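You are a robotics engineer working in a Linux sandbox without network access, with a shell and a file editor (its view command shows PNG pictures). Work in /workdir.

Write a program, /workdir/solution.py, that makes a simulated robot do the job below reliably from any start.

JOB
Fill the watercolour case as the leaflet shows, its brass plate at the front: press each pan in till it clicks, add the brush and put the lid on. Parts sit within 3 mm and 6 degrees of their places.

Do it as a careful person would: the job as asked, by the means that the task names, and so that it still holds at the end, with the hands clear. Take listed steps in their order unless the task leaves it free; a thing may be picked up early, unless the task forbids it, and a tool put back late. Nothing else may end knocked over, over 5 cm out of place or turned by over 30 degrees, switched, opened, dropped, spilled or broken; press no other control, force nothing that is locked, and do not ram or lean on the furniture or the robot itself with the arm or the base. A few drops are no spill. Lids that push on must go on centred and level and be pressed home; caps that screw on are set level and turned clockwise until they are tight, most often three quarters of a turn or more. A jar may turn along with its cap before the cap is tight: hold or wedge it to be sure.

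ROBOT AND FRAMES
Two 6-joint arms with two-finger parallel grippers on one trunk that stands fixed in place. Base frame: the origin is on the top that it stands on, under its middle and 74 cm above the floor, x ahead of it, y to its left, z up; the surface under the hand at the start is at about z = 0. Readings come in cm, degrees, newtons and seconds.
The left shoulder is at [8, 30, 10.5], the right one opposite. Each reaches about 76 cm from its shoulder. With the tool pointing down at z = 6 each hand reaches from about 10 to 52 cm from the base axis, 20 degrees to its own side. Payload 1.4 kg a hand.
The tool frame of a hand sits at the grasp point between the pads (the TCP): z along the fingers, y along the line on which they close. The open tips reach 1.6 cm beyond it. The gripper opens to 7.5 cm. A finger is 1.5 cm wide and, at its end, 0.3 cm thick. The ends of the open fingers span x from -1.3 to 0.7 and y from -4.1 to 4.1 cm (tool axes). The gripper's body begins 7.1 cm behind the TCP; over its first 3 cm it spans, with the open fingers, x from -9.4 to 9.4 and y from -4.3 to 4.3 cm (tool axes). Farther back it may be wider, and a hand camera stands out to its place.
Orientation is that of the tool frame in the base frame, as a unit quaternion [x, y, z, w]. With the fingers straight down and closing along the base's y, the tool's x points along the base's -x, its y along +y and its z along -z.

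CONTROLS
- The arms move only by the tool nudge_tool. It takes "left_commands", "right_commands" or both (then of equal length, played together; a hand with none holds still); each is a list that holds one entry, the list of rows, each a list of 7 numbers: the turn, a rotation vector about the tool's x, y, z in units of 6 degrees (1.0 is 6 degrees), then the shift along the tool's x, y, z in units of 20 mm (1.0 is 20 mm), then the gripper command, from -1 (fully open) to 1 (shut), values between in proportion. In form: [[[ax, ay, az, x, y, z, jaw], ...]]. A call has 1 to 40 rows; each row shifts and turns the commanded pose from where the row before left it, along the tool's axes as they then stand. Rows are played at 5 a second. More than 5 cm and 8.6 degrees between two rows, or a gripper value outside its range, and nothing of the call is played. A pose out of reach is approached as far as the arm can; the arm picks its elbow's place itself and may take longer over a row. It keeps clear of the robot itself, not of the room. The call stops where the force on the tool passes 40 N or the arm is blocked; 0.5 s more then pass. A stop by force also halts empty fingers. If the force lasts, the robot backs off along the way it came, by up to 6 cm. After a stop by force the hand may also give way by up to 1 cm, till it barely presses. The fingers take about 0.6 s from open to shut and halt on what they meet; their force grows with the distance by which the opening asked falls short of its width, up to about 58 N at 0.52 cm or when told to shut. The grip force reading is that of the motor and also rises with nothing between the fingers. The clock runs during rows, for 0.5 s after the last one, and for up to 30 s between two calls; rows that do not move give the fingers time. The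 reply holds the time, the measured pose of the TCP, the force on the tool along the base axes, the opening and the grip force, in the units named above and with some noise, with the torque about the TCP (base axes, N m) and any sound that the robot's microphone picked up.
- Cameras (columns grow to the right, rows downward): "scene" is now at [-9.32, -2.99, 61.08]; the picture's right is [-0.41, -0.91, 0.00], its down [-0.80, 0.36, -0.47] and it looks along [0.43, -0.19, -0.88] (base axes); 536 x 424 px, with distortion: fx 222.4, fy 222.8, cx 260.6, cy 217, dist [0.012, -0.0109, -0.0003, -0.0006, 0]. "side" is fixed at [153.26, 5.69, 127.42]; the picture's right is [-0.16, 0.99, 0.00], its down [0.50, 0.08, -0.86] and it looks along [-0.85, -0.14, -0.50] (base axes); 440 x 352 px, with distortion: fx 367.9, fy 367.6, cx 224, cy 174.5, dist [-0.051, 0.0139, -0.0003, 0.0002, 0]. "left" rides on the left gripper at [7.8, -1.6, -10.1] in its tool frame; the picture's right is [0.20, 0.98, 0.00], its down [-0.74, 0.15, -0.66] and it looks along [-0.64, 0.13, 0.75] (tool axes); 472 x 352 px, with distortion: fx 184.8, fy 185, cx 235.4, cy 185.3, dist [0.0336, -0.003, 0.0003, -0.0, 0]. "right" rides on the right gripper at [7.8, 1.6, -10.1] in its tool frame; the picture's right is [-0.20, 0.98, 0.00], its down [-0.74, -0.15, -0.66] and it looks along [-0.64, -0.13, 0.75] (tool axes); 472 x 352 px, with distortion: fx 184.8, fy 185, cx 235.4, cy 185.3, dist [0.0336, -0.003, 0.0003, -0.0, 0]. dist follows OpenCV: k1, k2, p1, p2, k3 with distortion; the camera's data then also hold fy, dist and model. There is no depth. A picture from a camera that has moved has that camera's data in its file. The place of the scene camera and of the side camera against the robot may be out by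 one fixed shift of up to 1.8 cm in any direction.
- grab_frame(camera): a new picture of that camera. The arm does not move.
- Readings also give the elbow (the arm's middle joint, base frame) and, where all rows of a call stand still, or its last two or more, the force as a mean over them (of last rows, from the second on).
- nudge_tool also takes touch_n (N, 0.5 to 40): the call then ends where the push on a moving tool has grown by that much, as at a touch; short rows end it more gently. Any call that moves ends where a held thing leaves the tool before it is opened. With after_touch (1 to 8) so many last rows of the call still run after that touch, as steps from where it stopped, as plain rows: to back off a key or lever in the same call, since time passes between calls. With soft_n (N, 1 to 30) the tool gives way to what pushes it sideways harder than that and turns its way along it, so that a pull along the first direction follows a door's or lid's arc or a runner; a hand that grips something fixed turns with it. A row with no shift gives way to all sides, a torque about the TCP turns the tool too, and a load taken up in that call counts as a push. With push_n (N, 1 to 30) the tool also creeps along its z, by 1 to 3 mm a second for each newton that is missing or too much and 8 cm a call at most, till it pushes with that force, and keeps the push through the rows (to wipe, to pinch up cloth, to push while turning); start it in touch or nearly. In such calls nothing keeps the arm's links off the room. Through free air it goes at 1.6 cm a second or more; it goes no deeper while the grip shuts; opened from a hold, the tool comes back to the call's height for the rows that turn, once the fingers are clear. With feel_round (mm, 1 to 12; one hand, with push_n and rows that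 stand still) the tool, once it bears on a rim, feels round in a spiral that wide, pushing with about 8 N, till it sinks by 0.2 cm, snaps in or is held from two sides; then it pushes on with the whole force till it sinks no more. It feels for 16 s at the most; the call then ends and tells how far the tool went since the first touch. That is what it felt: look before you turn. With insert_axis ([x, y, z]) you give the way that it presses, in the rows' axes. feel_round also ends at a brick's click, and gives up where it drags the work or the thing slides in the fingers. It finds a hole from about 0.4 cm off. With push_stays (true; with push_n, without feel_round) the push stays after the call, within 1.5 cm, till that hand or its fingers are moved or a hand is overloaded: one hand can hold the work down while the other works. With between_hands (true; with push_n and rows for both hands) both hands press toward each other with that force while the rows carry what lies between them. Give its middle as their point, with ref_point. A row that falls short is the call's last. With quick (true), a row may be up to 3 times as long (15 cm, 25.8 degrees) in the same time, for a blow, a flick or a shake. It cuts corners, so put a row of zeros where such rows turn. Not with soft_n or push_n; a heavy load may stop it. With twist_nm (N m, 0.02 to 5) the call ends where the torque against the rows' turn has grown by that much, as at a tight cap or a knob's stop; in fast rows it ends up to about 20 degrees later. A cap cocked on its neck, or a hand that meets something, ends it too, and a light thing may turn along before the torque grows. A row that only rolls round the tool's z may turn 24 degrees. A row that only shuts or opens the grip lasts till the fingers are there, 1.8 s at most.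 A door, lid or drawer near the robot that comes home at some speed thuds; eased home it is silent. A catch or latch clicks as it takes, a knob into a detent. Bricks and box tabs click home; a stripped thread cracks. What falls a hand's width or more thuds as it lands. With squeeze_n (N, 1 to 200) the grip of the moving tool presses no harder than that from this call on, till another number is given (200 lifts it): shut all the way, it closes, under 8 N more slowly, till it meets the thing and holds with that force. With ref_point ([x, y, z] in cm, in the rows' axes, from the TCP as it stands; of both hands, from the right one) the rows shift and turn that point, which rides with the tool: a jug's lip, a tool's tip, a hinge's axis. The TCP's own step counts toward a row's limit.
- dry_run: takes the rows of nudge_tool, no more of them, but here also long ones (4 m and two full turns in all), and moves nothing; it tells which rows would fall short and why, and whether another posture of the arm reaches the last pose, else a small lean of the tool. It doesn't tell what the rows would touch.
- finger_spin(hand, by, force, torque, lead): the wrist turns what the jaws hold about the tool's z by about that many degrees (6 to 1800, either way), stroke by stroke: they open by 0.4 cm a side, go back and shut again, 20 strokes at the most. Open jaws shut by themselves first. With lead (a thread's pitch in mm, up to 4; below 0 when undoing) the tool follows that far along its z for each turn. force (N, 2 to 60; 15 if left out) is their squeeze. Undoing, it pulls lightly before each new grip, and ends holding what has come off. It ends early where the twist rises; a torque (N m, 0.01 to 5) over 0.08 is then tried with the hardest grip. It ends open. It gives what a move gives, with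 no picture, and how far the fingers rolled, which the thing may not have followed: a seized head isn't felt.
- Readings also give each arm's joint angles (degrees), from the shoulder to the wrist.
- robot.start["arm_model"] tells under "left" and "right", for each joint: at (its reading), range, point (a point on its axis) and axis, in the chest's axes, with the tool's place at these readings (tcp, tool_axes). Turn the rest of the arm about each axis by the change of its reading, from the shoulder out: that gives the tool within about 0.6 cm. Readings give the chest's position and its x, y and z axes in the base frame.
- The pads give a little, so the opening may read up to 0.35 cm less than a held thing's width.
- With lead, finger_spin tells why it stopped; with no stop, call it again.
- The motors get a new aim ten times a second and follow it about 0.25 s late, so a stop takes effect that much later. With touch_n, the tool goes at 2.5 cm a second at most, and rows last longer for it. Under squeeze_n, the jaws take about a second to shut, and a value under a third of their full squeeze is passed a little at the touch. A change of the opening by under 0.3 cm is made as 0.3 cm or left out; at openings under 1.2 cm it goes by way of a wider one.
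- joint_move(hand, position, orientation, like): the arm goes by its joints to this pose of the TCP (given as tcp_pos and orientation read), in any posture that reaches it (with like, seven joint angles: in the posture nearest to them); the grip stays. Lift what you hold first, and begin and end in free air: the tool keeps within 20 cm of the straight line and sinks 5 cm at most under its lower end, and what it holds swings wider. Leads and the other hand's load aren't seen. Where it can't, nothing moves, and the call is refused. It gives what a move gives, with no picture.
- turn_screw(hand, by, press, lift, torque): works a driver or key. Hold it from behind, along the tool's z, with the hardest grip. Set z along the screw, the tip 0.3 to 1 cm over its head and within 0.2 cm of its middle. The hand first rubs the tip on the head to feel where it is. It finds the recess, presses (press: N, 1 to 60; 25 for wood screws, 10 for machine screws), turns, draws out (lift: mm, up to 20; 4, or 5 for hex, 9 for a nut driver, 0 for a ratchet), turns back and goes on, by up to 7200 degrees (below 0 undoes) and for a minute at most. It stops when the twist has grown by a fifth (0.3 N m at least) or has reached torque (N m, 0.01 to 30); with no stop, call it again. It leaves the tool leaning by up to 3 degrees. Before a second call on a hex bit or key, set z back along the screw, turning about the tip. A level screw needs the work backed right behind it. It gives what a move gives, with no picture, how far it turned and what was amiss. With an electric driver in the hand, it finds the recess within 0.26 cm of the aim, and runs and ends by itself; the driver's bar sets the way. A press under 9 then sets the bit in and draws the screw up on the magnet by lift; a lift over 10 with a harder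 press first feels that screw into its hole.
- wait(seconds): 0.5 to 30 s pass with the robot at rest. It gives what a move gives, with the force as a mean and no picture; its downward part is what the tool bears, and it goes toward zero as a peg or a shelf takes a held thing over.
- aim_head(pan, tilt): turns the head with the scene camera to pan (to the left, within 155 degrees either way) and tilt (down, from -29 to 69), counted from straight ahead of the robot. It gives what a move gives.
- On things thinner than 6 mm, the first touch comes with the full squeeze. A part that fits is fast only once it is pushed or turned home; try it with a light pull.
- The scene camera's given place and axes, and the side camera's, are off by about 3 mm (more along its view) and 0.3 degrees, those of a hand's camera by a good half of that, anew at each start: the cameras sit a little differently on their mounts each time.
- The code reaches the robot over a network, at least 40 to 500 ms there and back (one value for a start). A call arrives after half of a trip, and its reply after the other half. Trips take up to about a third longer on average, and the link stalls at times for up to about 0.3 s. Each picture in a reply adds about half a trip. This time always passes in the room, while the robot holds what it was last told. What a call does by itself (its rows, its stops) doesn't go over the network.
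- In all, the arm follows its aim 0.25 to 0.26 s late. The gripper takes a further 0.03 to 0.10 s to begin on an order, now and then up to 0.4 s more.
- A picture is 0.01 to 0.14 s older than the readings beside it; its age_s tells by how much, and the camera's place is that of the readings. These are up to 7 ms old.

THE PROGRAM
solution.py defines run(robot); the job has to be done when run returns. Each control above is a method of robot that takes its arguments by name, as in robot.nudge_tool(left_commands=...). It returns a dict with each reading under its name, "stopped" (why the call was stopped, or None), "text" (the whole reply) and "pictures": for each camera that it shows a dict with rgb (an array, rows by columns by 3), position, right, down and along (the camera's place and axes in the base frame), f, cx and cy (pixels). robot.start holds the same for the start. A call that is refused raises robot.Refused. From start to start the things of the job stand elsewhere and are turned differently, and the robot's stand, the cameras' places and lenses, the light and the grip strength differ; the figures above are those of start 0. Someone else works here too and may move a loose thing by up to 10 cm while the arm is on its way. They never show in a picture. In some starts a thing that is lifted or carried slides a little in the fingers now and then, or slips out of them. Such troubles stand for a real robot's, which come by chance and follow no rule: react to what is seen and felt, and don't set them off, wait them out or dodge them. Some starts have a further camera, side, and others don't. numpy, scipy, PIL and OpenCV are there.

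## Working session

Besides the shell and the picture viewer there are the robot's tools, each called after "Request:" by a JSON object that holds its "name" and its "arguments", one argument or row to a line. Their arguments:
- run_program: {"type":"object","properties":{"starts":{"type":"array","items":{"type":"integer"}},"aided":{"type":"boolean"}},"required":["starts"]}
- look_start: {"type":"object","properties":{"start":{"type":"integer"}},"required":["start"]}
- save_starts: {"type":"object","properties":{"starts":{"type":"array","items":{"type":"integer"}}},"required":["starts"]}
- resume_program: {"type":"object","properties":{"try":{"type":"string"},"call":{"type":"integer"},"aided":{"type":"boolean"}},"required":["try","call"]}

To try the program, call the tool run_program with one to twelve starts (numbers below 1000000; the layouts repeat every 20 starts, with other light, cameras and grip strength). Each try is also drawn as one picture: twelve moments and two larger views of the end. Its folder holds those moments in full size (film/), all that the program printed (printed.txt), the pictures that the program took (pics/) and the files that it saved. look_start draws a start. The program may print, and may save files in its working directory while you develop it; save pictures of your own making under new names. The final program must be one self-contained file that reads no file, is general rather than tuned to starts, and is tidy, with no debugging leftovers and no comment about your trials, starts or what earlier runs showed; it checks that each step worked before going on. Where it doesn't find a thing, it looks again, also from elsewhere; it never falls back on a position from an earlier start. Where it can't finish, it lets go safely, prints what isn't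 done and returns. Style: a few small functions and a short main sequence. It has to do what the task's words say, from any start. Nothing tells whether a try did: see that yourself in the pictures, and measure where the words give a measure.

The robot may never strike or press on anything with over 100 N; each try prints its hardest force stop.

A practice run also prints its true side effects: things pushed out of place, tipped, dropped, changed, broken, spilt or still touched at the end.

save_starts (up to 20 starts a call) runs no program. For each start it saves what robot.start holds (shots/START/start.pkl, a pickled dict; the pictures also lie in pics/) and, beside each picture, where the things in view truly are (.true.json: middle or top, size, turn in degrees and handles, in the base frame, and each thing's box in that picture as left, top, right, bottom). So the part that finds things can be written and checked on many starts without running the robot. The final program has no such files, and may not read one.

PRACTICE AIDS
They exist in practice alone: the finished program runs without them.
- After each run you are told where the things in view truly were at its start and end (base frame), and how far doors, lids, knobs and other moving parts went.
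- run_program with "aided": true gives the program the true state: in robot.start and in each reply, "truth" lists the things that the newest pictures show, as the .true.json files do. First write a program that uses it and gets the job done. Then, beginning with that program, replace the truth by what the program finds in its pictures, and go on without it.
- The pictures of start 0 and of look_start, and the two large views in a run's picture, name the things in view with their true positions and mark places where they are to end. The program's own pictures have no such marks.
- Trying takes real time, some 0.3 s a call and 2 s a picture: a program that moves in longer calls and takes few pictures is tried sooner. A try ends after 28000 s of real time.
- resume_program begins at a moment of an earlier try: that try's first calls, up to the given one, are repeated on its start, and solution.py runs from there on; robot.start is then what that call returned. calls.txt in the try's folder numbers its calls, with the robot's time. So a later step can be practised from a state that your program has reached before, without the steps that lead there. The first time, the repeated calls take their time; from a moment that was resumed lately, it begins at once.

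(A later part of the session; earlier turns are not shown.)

Request:
{"name": "run_program", "arguments": {
  "starts": [120,121,122,123,124,125,126,127,128,129]
}}

```text
start 120: the program ran to its end; ended at 824 s after 417 calls; force stops 0; side effects: none; picture: runs/034_start120/film.png
truly, at the start (base frame, cm): watercolour case middle [27.8, -17.2, 1.9], turned -4.0 degrees; round watercolour brush middle [34.2, -57.7, 2.2], turned -75.0 degrees; clear case lid middle [30.9, -45.4, 2.7], turned 15.0 degrees; teal watercolour pan middle [25.8, 21.2, 1.9], turned -89.0 degrees; red watercolour pan middle [25.8, 15.2, 1.9], turned -89.0 degrees; black watercolour pan middle [25.9, 9.2, 1.9], turned -89.0 degrees; yellow watercolour pan middle [26.0, 3.2, 1.9], turned -89.0 degrees; brown watercolour pan middle [34.3, 21.3, 1.9], turned -89.0 degrees; blue watercolour pan middle [35.8, 15.6, 1.9], turned -112.0 degrees; white watercolour pan middle [34.4, 9.3, 1.9], turned -89.0 degrees; purple watercolour pan middle [34.5, 3.3, 1.9], turned -89.0 degrees; orange watercolour pan middle [42.8, 21.4, 1.9], turned -89.0 degrees; grey watercolour pan middle [42.8, 15.4, 1.9], turned -89.0 degrees; green watercolour pan middle [42.9, 9.4, 1.9], turned -89.0 degrees; pink watercolour pan middle [43.0, 3.4, 1.9], turned -89.0 degrees; paint pan board middle [34.4, 12.3, 0.5], turned -89.0 degrees
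truly, at the end (base frame, cm): watercolour case middle [36.2, -14.8, 1.9], turned -97.0 degrees; round watercolour brush middle [34.2, -57.7, 2.2], turned -75.0 degrees; clear case lid middle [30.9, -45.4, 2.7], turned 15.0 degrees; teal watercolour pan middle [25.8, 21.2, 1.9], turned -89.0 degrees; red watercolour pan middle [25.8, 15.2, 1.9], turned -89.0 degrees; black watercolour pan middle [25.9, 9.2, 1.9], turned -89.0 degrees; yellow watercolour pan middle [26.0, 3.2, 1.9], turned -89.0 degrees; brown watercolour pan middle [34.3, 21.3, 1.9], turned -89.0 degrees; blue watercolour pan middle [35.8, 15.6, 1.9], turned -112.0 degrees; white watercolour pan middle [34.6, 10.1, 1.9], turned -90.0 degrees; purple watercolour pan middle [34.5, 3.3, 1.9], turned -89.0 degrees; orange watercolour pan middle [42.8, 21.4, 1.9], turned -89.0 degrees; grey watercolour pan middle [42.8, 15.4, 1.9], turned -89.0 degrees; green watercolour pan middle [42.9, 9.4, 1.9], turned -89.0 degrees; pink watercolour pan middle [43.0, 3.4, 1.9], turned -89.0 degrees; lid rest board middle [31.6, -48.1, 1.1], turned -75.0 degrees
Mishap: the case is not where it was.
Mishap: the white pan could not be brought within reach.
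Mishap: the white pan could not be brought within reach.
Mishap: the white pan could not be brought within reach.
Mishap: the white pan could not be brought within reach.
Mishap: the white pan could not be brought within reach.
Mishap: the white pan could not be brought within reach.
Mishap: the white pan could not be brought within reach.
Not done: the white pan, the yellow pan, the orange pan, the red pan, the pink pan, the purple pan, the blue pan, the teal pan, the green pan, the brown pan, the grey pan, the black pan, the brush, the lid, because the white pan could not be brought within reach.

start 121: the program ran to its end; ended at 776 s after 495 calls; force stops 0; side effects: none; picture: runs/034_start121/film.png
truly, at the start (base frame, cm): watercolour case middle [26.1, -25.3, 1.9], turned 168.0 degrees; round watercolour brush middle [25.0, -68.2, 2.2], turned -96.0 degrees; clear case lid middle [26.2, -55.6, 2.7], turned -6.0 degrees; teal watercolour pan middle [21.7, 15.9, 1.9], turned -94.0 degrees; red watercolour pan middle [21.3, 10.0, 1.9], turned -94.0 degrees; black watercolour pan middle [20.9, 4.0, 1.9], turned -94.0 degrees; yellow watercolour pan middle [22.0, -1.2, 1.9], turned -118.0 degrees; brown watercolour pan middle [31.6, 15.5, 1.9], turned 21.0 degrees; blue watercolour pan middle [29.8, 9.4, 1.9], turned -94.0 degrees; white watercolour pan middle [29.3, 3.4, 1.9], turned -94.0 degrees; purple watercolour pan middle [28.9, -2.6, 1.9], turned -94.0 degrees; orange watercolour pan middle [38.6, 14.8, 1.9], turned -94.0 degrees; grey watercolour pan middle [37.6, 7.5, 1.9], turned 96.0 degrees; green watercolour pan middle [37.8, 2.8, 1.9], turned -94.0 degrees; pink watercolour pan middle [37.4, -3.2, 1.9], turned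 -94.0 degrees; watercolour case leaflet middle [56.5, -24.9, 13.3], turned -89.0 degrees
truly, at the end (base frame, cm): watercolour case middle [28.5, -24.1, 1.9], turned -90.0 degrees; round watercolour brush middle [28.6, -24.0, 2.7], turned 180.0 degrees; clear case lid middle [28.5, -24.0, 5.0], turned 90.0 degrees; teal watercolour pan middle [24.8, -18.4, 2.2], turned -90.0 degrees; red watercolour pan middle [32.4, -26.0, 2.2], turned -90.0 degrees; black watercolour pan middle [24.8, -33.6, 2.2], turned -90.0 degrees; yellow watercolour pan middle [32.4, -18.4, 2.2], turned -90.0 degrees; brown watercolour pan middle [24.8, -26.0, 2.2], turned 90.0 degrees; blue watercolour pan middle [24.8, -14.6, 2.2], turned -90.0 degrees; white watercolour pan middle [32.4, -14.6, 2.2], turned -90.0 degrees; purple watercolour pan middle [32.4, -33.6, 2.2], turned -90.0 degrees; orange watercolour pan middle [32.4, -22.2, 2.2], turned -90.0 degrees; grey watercolour pan middle [24.8, -29.8, 2.2], turned 90.0 degrees; green watercolour pan middle [24.8, -22.2, 2.2], turned -90.0 degrees; pink watercolour pan middle [32.4, -29.8, 2.2], turned -90.0 degrees; lid rest board middle [26.0, -58.4, 1.1], turned -96.0 degrees
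Mishap: stopped in row 6 (right hand): the held thing left the tool; the commanded pose is now the measured one.
Done: the pans are clicked in, the brush is in and the lid is on.

start 122: the program ran to its end; ended at 844 s after 534 calls; force stops 0; side effects: none; picture: runs/034_start122/film.png
truly, at the start (base frame, cm): watercolour case middle [35.0, -15.5, 1.9], turned -92.0 degrees; round watercolour brush middle [32.1, -54.5, 2.2], turned -97.0 degrees; clear case lid middle [33.8, -41.9, 2.7], turned -7.0 degrees; teal watercolour pan middle [24.8, 24.2, 1.9], turned -88.0 degrees; red watercolour pan middle [25.1, 18.2, 1.9], turned -88.0 degrees; black watercolour pan middle [26.7, 12.2, 1.9], turned 154.0 degrees; yellow watercolour pan middle [27.6, 6.7, 1.9], turned 86.0 degrees; brown watercolour pan middle [33.3, 24.5, 1.9], turned -88.0 degrees; blue watercolour pan middle [33.6, 18.5, 1.9], turned -88.0 degrees; white watercolour pan middle [33.8, 12.5, 1.9], turned -88.0 degrees; purple watercolour pan middle [34.1, 6.5, 1.9], turned -88.0 degrees; orange watercolour pan middle [41.8, 24.9, 1.9], turned -88.0 degrees; grey watercolour pan middle [42.1, 18.9, 1.9], turned -88.0 degrees; green watercolour pan middle [42.3, 12.9, 1.9], turned -88.0 degrees; pink watercolour pan middle [42.6, 6.9, 1.9], turned -88.0 degrees; paint pan board middle [33.7, 15.5, 0.5], turned -88.0 degrees
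truly, at the end (base frame, cm): watercolour case middle [35.1, -15.5, 1.9], turned -92.0 degrees; round watercolour brush middle [35.1, -15.5, 2.7], turned 178.0 degrees; clear case lid middle [35.2, -15.6, 5.0], turned 88.0 degrees; teal watercolour pan middle [31.6, -9.6, 2.2], turned -92.0 degrees; red watercolour pan middle [38.9, -17.5, 2.2], turned -92.0 degrees; black watercolour pan middle [30.9, -24.8, 2.2], turned 87.0 degrees; yellow watercolour pan middle [39.2, -10.0, 2.2], turned 88.0 degrees; brown watercolour pan middle [31.3, -17.2, 2.2], turned -93.0 degrees; blue watercolour pan middle [31.7, -5.8, 2.2], turned -92.0 degrees; white watercolour pan middle [39.3, -6.2, 2.2], turned -93.0 degrees; purple watercolour pan middle [38.5, -25.1, 2.2], turned -92.0 degrees; orange watercolour pan middle [39.0, -13.8, 2.2], turned -92.0 degrees; grey watercolour pan middle [31.1, -21.0, 2.2], turned -92.0 degrees; green watercolour pan middle [31.4, -13.4, 2.2], turned -93.0 degrees; pink watercolour pan middle [38.7, -21.3, 2.2], turned -93.0 degrees; lid rest board middle [33.4, -44.7, 1.1], turned -97.0 degrees
Mishap: the brown pan is not where it was.
Done: the pans are clicked in, the brush is in and the lid is on.

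start 123: the program ran to its end; ended at 741 s after 488 calls; force stops 0; side effects: none; picture: runs/034_start123/film.png
truly, at the start (base frame, cm): watercolour case middle [36.3, -19.5, 1.9], turned -99.0 degrees; round watercolour brush middle [33.4, -60.5, 2.2], turned -82.0 degrees; clear case lid middle [31.8, -48.0, 2.7], turned 8.0 degrees; teal watercolour pan middle [27.0, 17.5, 1.9], turned -90.0 degrees; red watercolour pan middle [27.0, 11.5, 1.9], turned -90.0 degrees; black watercolour pan middle [27.0, 5.5, 1.9], turned -90.0 degrees; yellow watercolour pan middle [27.0, -0.5, 1.9], turned -90.0 degrees; brown watercolour pan middle [35.5, 17.5, 1.9], turned -90.0 degrees; blue watercolour pan middle [35.5, 11.5, 1.9], turned -90.0 degrees; white watercolour pan middle [35.5, 5.5, 1.9], turned -90.0 degrees; purple watercolour pan middle [35.5, -0.5, 1.9], turned -90.0 degrees; orange watercolour pan middle [44.0, 17.5, 1.9], turned -90.0 degrees; grey watercolour pan middle [44.0, 11.5, 1.9], turned -90.0 degrees; green watercolour pan middle [44.0, 5.5, 1.9], turned -90.0 degrees; pink watercolour pan middle [42.6, -1.1, 1.9], turned -91.0 degrees; watercolour case leaflet middle [61.6, -20.8, 13.3], turned -88.0 degrees
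truly, at the end (base frame, cm): watercolour case middle [36.3, -19.5, 1.9], turned -99.0 degrees; round watercolour brush middle [36.4, -19.5, 2.7], turned 171.0 degrees; clear case lid middle [36.5, -19.6, 5.0], turned 81.0 degrees; teal watercolour pan middle [33.5, -13.3, 2.2], turned -99.0 degrees; red watercolour pan middle [39.9, -21.9, 2.2], turned -99.0 degrees; black watercolour pan middle [31.2, -28.3, 2.2], turned -99.0 degrees; yellow watercolour pan middle [41.0, -14.4, 2.2], turned -99.0 degrees; brown watercolour pan middle [32.4, -20.8, 2.2], turned -99.0 degrees; blue watercolour pan middle [34.1, -9.5, 2.2], turned -98.0 degrees; white watercolour pan middle [41.6, -10.7, 2.2], turned -98.0 degrees; purple watercolour pan middle [38.7, -29.4, 2.2], turned -99.0 degrees; orange watercolour pan middle [40.4, -18.2, 2.2], turned -98.0 degrees; grey watercolour pan middle [31.8, -24.5, 2.2], turned -99.0 degrees; green watercolour pan middle [32.9, -17.0, 2.2], turned -99.0 degrees; pink watercolour pan middle [39.3, -25.7, 2.2], turned -98.0 degrees; lid rest board middle [32.1, -50.7, 1.1], turned -82.0 degrees
Done: the pans are clicked in, the brush is in and the lid is on.

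start 124: the program ran to its end; ended at 832 s after 496 calls; force stops 0; side effects: none; picture: runs/034_start124/film.png
truly, at the start (base frame, cm): watercolour case middle [28.8, -16.5, 1.9], turned -87.0 degrees; round watercolour brush middle [32.8, -57.2, 2.2], turned -87.0 degrees; clear case lid middle [32.1, -44.6, 2.7], turned 3.0 degrees; teal watercolour pan middle [26.0, 22.1, 1.9], turned -51.0 degrees; red watercolour pan middle [25.5, 15.6, 1.9], turned 105.0 degrees; black watercolour pan middle [25.4, 8.4, 1.9], turned -85.0 degrees; yellow watercolour pan middle [25.9, 2.4, 1.9], turned -85.0 degrees; brown watercolour pan middle [32.9, 21.0, 1.9], turned -85.0 degrees; blue watercolour pan middle [33.4, 15.0, 1.9], turned -85.0 degrees; white watercolour pan middle [33.9, 9.0, 1.9], turned -85.0 degrees; purple watercolour pan middle [35.7, 2.9, 1.9], turned 13.0 degrees; orange watercolour pan middle [41.4, 21.7, 1.9], turned -85.0 degrees; grey watercolour pan middle [41.9, 15.7, 1.9], turned -85.0 degrees; green watercolour pan middle [42.3, 9.7, 1.9], turned -85.0 degrees; pink watercolour pan middle [42.8, 3.7, 1.9], turned -85.0 degrees; paint pan board middle [33.6, 12.0, 0.5], turned -85.0 degrees
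truly, at the end (base frame, cm): watercolour case middle [28.8, -16.5, 1.9], turned -87.0 degrees; round watercolour brush middle [28.9, -16.4, 2.7], turned -177.0 degrees; clear case lid middle [29.0, -16.6, 5.0], turned 93.0 degrees; teal watercolour pan middle [24.8, -11.0, 2.2], turned -87.0 degrees; red watercolour pan middle [32.8, -18.2, 2.2], turned 93.0 degrees; black watercolour pan middle [25.6, -26.2, 2.2], turned -87.0 degrees; yellow watercolour pan middle [32.4, -10.6, 2.2], turned -87.0 degrees; brown watercolour pan middle [25.2, -18.6, 2.2], turned -87.0 degrees; blue watercolour pan middle [24.6, -7.2, 2.2], turned -87.0 degrees; white watercolour pan middle [32.2, -6.8, 2.2], turned -87.0 degrees; purple watercolour pan middle [33.2, -25.8, 2.2], turned 93.0 degrees; orange watercolour pan middle [32.6, -14.4, 2.2], turned -87.0 degrees; grey watercolour pan middle [25.4, -22.4, 2.2], turned -87.0 degrees; green watercolour pan middle [25.0, -14.8, 2.2], turned -87.0 degrees; pink watercolour pan middle [33.0, -22.0, 2.2], turned -87.0 degrees; lid rest board middle [32.3, -47.4, 1.1], turned -87.0 degrees
Done: the pans are clicked in, the brush is in and the lid is on.

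start 125: the program ran to its end; ended at 754 s after 496 calls; force stops 0; side effects: none; picture: runs/034_start125/film.png
truly, at the start (base frame, cm): watercolour case middle [29.6, -19.4, 1.9], turned 169.0 degrees; round watercolour brush middle [28.1, -61.5, 2.2], turned -95.0 degrees; clear case lid middle [29.2, -48.9, 2.7], turned -5.0 degrees; teal watercolour pan middle [21.9, 19.6, 1.9], turned -92.0 degrees; red watercolour pan middle [21.7, 13.6, 1.9], turned -92.0 degrees; black watercolour pan middle [21.5, 7.6, 1.9], turned -92.0 degrees; yellow watercolour pan middle [21.3, 1.6, 1.9], turned -92.0 degrees; brown watercolour pan middle [30.4, 19.3, 1.9], turned -92.0 degrees; blue watercolour pan middle [30.2, 13.3, 1.9], turned -92.0 degrees; white watercolour pan middle [30.0, 7.3, 1.9], turned -92.0 degrees; purple watercolour pan middle [29.8, 1.3, 1.9], turned -92.0 degrees; orange watercolour pan middle [40.4, 19.8, 1.9], turned -3.0 degrees; grey watercolour pan middle [38.7, 13.0, 1.9], turned -92.0 degrees; green watercolour pan middle [38.5, 7.0, 1.9], turned -92.0 degrees; pink watercolour pan middle [38.3, 1.0, 1.9], turned -92.0 degrees; watercolour case leaflet middle [57.1, -20.3, 13.3], turned -90.0 degrees
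truly, at the end (base frame, cm): watercolour case middle [28.2, -19.7, 1.9], turned -90.0 degrees; round watercolour brush middle [28.3, -19.6, 2.7], turned -179.0 degrees; clear case lid middle [28.4, -19.8, 5.0], turned 90.0 degrees; teal watercolour pan middle [24.5, -14.0, 2.2], turned -90.0 degrees; red watercolour pan middle [32.1, -21.6, 2.2], turned -90.0 degrees; black watercolour pan middle [24.5, -29.2, 2.2], turned -90.0 degrees; yellow watercolour pan middle [32.1, -14.0, 2.2], turned -90.0 degrees; brown watercolour pan middle [24.5, -21.6, 2.2], turned -90.0 degrees; blue watercolour pan middle [24.5, -10.2, 2.2], turned -90.0 degrees; white watercolour pan middle [32.1, -10.2, 2.2], turned -90.0 degrees; purple watercolour pan middle [32.1, -29.2, 2.2], turned -90.0 degrees; orange watercolour pan middle [32.1, -17.8, 2.2], turned -90.0 degrees; grey watercolour pan middle [24.5, -25.4, 2.2], turned -90.0 degrees; green watercolour pan middle [24.5, -17.8, 2.2], turned -90.0 degrees; pink watercolour pan middle [32.1, -25.4, 2.2], turned -90.0 degrees; lid rest board middle [29.0, -51.7, 1.1], turned -95.0 degrees
Done: the pans are clicked in, the brush is in and the lid is on.

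start 126: the program ran to its end; ended at 770 s after 477 calls; force stops 0; side effects: none; picture: runs/034_start126/film.png
truly, at the start (base frame, cm): watercolour case middle [30.0, -18.3, 1.9], turned -90.0 degrees; round watercolour brush middle [25.5, -56.0, 2.2], turned -95.0 degrees; clear case lid middle [26.7, -43.4, 2.7], turned -5.0 degrees; teal watercolour pan middle [21.4, 19.5, 1.9], turned -91.0 degrees; red watercolour pan middle [21.2, 13.5, 1.9], turned -91.0 degrees; black watercolour pan middle [21.1, 7.5, 1.9], turned -91.0 degrees; yellow watercolour pan middle [20.9, 1.5, 1.9], turned -91.0 degrees; brown watercolour pan middle [28.9, 20.2, 1.9], turned 0.0 degrees; blue watercolour pan middle [29.7, 13.3, 1.9], turned -91.0 degrees; white watercolour pan middle [29.6, 7.3, 1.9], turned -91.0 degrees; purple watercolour pan middle [29.4, 1.3, 1.9], turned -91.0 degrees; orange watercolour pan middle [38.4, 19.1, 1.9], turned -91.0 degrees; grey watercolour pan middle [39.4, 12.4, 1.9], turned 98.0 degrees; green watercolour pan middle [38.1, 7.1, 1.9], turned -91.0 degrees; pink watercolour pan middle [37.9, 1.1, 1.9], turned -91.0 degrees; watercolour case leaflet middle [56.9, -15.6, 13.3], turned -90.0 degrees
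truly, at the end (base frame, cm): watercolour case middle [30.0, -18.3, 1.9], turned -90.0 degrees; round watercolour brush middle [30.1, -18.3, 2.7], turned -180.0 degrees; clear case lid middle [30.1, -18.4, 5.0], turned 90.0 degrees; teal watercolour pan middle [26.3, -12.6, 2.2], turned -90.0 degrees; red watercolour pan middle [33.9, -20.2, 2.2], turned -90.0 degrees; black watercolour pan middle [26.3, -27.8, 2.2], turned -90.0 degrees; yellow watercolour pan middle [33.9, -12.6, 2.2], turned -90.0 degrees; brown watercolour pan middle [26.3, -20.2, 2.2], turned -90.0 degrees; blue watercolour pan middle [26.3, -8.8, 2.2], turned -90.0 degrees; white watercolour pan middle [33.9, -8.8, 2.2], turned -90.0 degrees; purple watercolour pan middle [33.9, -27.8, 2.2], turned -90.0 degrees; orange watercolour pan middle [33.9, -16.4, 2.2], turned -90.0 degrees; grey watercolour pan middle [26.3, -24.0, 2.2], turned 90.0 degrees; green watercolour pan middle [26.3, -16.4, 2.2], turned -90.0 degrees; pink watercolour pan middle [33.9, -24.0, 2.2], turned -90.0 degrees; lid rest board middle [26.5, -46.1, 1.1], turned -95.0 degrees
Mishap: stopped in row 11 (right hand): the held thing left the tool; the commanded pose is now the measured one.
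Done: the pans are clicked in, the brush is in and the lid is on.

start 127: the program ran to its end; ended at 840 s after 528 calls; force stops 0; side effects: none; picture: runs/034_start127/film.png
truly, at the start (base frame, cm): watercolour case middle [30.3, -16.6, 1.9], turned -93.0 degrees; round watercolour brush middle [32.7, -57.8, 2.2], turned -77.0 degrees; clear case lid middle [29.9, -45.4, 2.7], turned 13.0 degrees; teal watercolour pan middle [24.9, 20.8, 1.9], turned -85.0 degrees; red watercolour pan middle [25.5, 14.9, 1.9], turned -85.0 degrees; black watercolour pan middle [28.2, 8.4, 1.9], turned 27.0 degrees; yellow watercolour pan middle [26.6, 2.9, 1.9], turned -85.0 degrees; brown watercolour pan middle [34.8, 22.3, 1.9], turned 22.0 degrees; blue watercolour pan middle [34.0, 15.7, 1.9], turned -85.0 degrees; white watercolour pan middle [34.5, 9.7, 1.9], turned -85.0 degrees; purple watercolour pan middle [36.4, 2.1, 1.9], turned 126.0 degrees; orange watercolour pan middle [41.9, 22.4, 1.9], turned -85.0 degrees; grey watercolour pan middle [42.4, 16.5, 1.9], turned -85.0 degrees; green watercolour pan middle [43.0, 10.5, 1.9], turned -85.0 degrees; pink watercolour pan middle [43.5, 4.5, 1.9], turned -85.0 degrees; paint pan board middle [34.2, 12.7, 0.5], turned -85.0 degrees
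truly, at the end (base frame, cm): watercolour case middle [30.3, -16.6, 1.9], turned -93.0 degrees; round watercolour brush middle [30.4, -16.6, 2.7], turned 177.0 degrees; clear case lid middle [30.5, -16.7, 5.0], turned 87.0 degrees; teal watercolour pan middle [27.0, -10.7, 2.2], turned -93.0 degrees; red watercolour pan middle [34.1, -18.8, 2.2], turned -93.0 degrees; black watercolour pan middle [26.0, -25.9, 2.2], turned 87.0 degrees; yellow watercolour pan middle [34.5, -11.2, 2.2], turned -93.0 degrees; brown watercolour pan middle [26.5, -18.3, 2.2], turned -93.0 degrees; blue watercolour pan middle [27.2, -6.9, 2.2], turned -93.0 degrees; white watercolour pan middle [34.8, -7.4, 2.2], turned -93.0 degrees; purple watercolour pan middle [33.6, -26.3, 2.2], turned 86.0 degrees; orange watercolour pan middle [34.3, -15.0, 2.2], turned -93.0 degrees; grey watercolour pan middle [26.3, -22.1, 2.2], turned -93.0 degrees; green watercolour pan middle [26.7, -14.5, 2.2], turned -94.0 degrees; pink watercolour pan middle [33.8, -22.6, 2.2], turned -93.0 degrees; lid rest board middle [30.5, -48.1, 1.1], turned -77.0 degrees
Done: the pans are clicked in, the brush is in and the lid is on.

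start 128: the program ran to its end; ended at 819 s after 485 calls; force stops 0; side effects: none; picture: runs/034_start128/film.png
truly, at the start (base frame, cm): watercolour case middle [32.6, -23.0, 1.9], turned -90.0 degrees; round watercolour brush middle [33.6, -66.1, 2.2], turned -85.0 degrees; clear case lid middle [32.4, -53.5, 2.7], turned 5.0 degrees; teal watercolour pan middle [25.8, 14.5, 1.9], turned -88.0 degrees; red watercolour pan middle [27.9, 8.9, 1.9], turned 54.0 degrees; black watercolour pan middle [26.1, 2.5, 1.9], turned -88.0 degrees; yellow watercolour pan middle [26.3, -3.5, 1.9], turned -88.0 degrees; brown watercolour pan middle [34.3, 14.7, 1.9], turned -88.0 degrees; blue watercolour pan middle [34.4, 8.7, 1.9], turned -88.0 degrees; white watercolour pan middle [35.7, 3.0, 1.9], turned -90.0 degrees; purple watercolour pan middle [34.8, -3.3, 1.9], turned -88.0 degrees; orange watercolour pan middle [42.8, 15.0, 1.9], turned -88.0 degrees; grey watercolour pan middle [42.9, 9.0, 1.9], turned -88.0 degrees; green watercolour pan middle [43.1, 3.0, 1.9], turned -88.0 degrees; pink watercolour pan middle [43.3, -3.0, 1.9], turned -88.0 degrees; watercolour case leaflet middle [60.5, -28.1, 13.3], turned -91.0 degrees
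truly, at the end (base frame, cm): watercolour case middle [32.6, -23.0, 1.9], turned -90.0 degrees; round watercolour brush middle [32.7, -23.0, 2.7], turned -180.0 degrees; clear case lid middle [32.7, -23.1, 5.0], turned 90.0 degrees; teal watercolour pan middle [28.8, -17.3, 2.2], turned -90.0 degrees; red watercolour pan middle [36.5, -24.9, 2.2], turned 90.0 degrees; black watercolour pan middle [28.9, -32.5, 2.2], turned -90.0 degrees; yellow watercolour pan middle [36.4, -17.3, 2.2], turned -90.0 degrees; brown watercolour pan middle [28.9, -24.9, 2.2], turned -90.0 degrees; blue watercolour pan middle [28.8, -13.5, 2.2], turned -90.0 degrees; white watercolour pan middle [36.4, -13.5, 2.2], turned -90.0 degrees; purple watercolour pan middle [36.5, -32.5, 2.2], turned -90.0 degrees; orange watercolour pan middle [36.4, -21.1, 2.2], turned -90.0 degrees; grey watercolour pan middle [28.9, -28.7, 2.2], turned -90.0 degrees; green watercolour pan middle [28.8, -21.1, 2.2], turned -90.0 degrees; pink watercolour pan middle [36.5, -28.7, 2.2], turned -90.0 degrees; lid rest board middle [32.7, -56.3, 1.1], turned -85.0 degrees
Done: the pans are clicked in, the brush is in and the lid is on.

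start 129: the program ran to its end; ended at 760 s after 458 calls; force stops 0; side effects: none; picture: runs/034_start129/film.png
truly, at the start (base frame, cm): watercolour case middle [29.1, -19.9, 1.9], turned -98.0 degrees; round watercolour brush middle [23.2, -59.6, 2.2], turned -102.0 degrees; clear case lid middle [25.1, -48.6, 2.7], turned -10.0 degrees; teal watercolour pan middle [22.0, 17.5, 1.9], turned -90.0 degrees; red watercolour pan middle [22.0, 11.5, 1.9], turned -90.0 degrees; black watercolour pan middle [22.0, 5.5, 1.9], turned -90.0 degrees; yellow watercolour pan middle [23.3, -0.9, 1.9], turned -10.0 degrees; brown watercolour pan middle [30.5, 17.5, 1.9], turned -90.0 degrees; blue watercolour pan middle [30.5, 11.5, 1.9], turned -90.0 degrees; white watercolour pan middle [31.3, 5.6, 1.9], turned 39.0 degrees; purple watercolour pan middle [30.5, -0.5, 1.9], turned -90.0 degrees; orange watercolour pan middle [39.0, 17.5, 1.9], turned -90.0 degrees; grey watercolour pan middle [39.0, 11.5, 1.9], turned -90.0 degrees; green watercolour pan middle [39.0, 5.5, 1.9], turned -90.0 degrees; pink watercolour pan middle [40.2, -1.9, 1.9], turned -29.0 degrees; watercolour case leaflet middle [55.9, -19.4, 13.3], turned -90.0 degrees
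truly, at the end (base frame, cm): watercolour case middle [29.1, -19.9, 1.9], turned -98.0 degrees; round watercolour brush middle [29.2, -19.9, 2.7], turned 172.0 degrees; clear case lid middle [29.3, -20.0, 5.0], turned 82.0 degrees; teal watercolour pan middle [26.2, -13.8, 2.2], turned -98.0 degrees; red watercolour pan middle [32.7, -22.4, 2.2], turned -98.0 degrees; black watercolour pan middle [24.2, -28.8, 2.2], turned -98.0 degrees; yellow watercolour pan middle [33.8, -14.8, 2.2], turned -98.0 degrees; brown watercolour pan middle [25.2, -21.3, 2.2], turned -98.0 degrees; blue watercolour pan middle [26.8, -10.0, 2.2], turned -98.0 degrees; white watercolour pan middle [34.3, -11.1, 2.2], turned 82.0 degrees; purple watercolour pan middle [31.7, -29.9, 2.2], turned -98.0 degrees; orange watercolour pan middle [33.2, -18.6, 2.2], turned -98.0 degrees; grey watercolour pan middle [24.7, -25.1, 2.2], turned -98.0 degrees; green watercolour pan middle [25.7, -17.5, 2.2], turned -98.0 degrees; pink watercolour pan middle [32.2, -26.1, 2.2], turned -98.0 degrees; lid rest board middle [25.1, -50.0, 1.1], turned -102.0 degrees
Mishap: the blue pan is not where it was.
Done: the pans are clicked in, the brush is in and the lid is on.
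```

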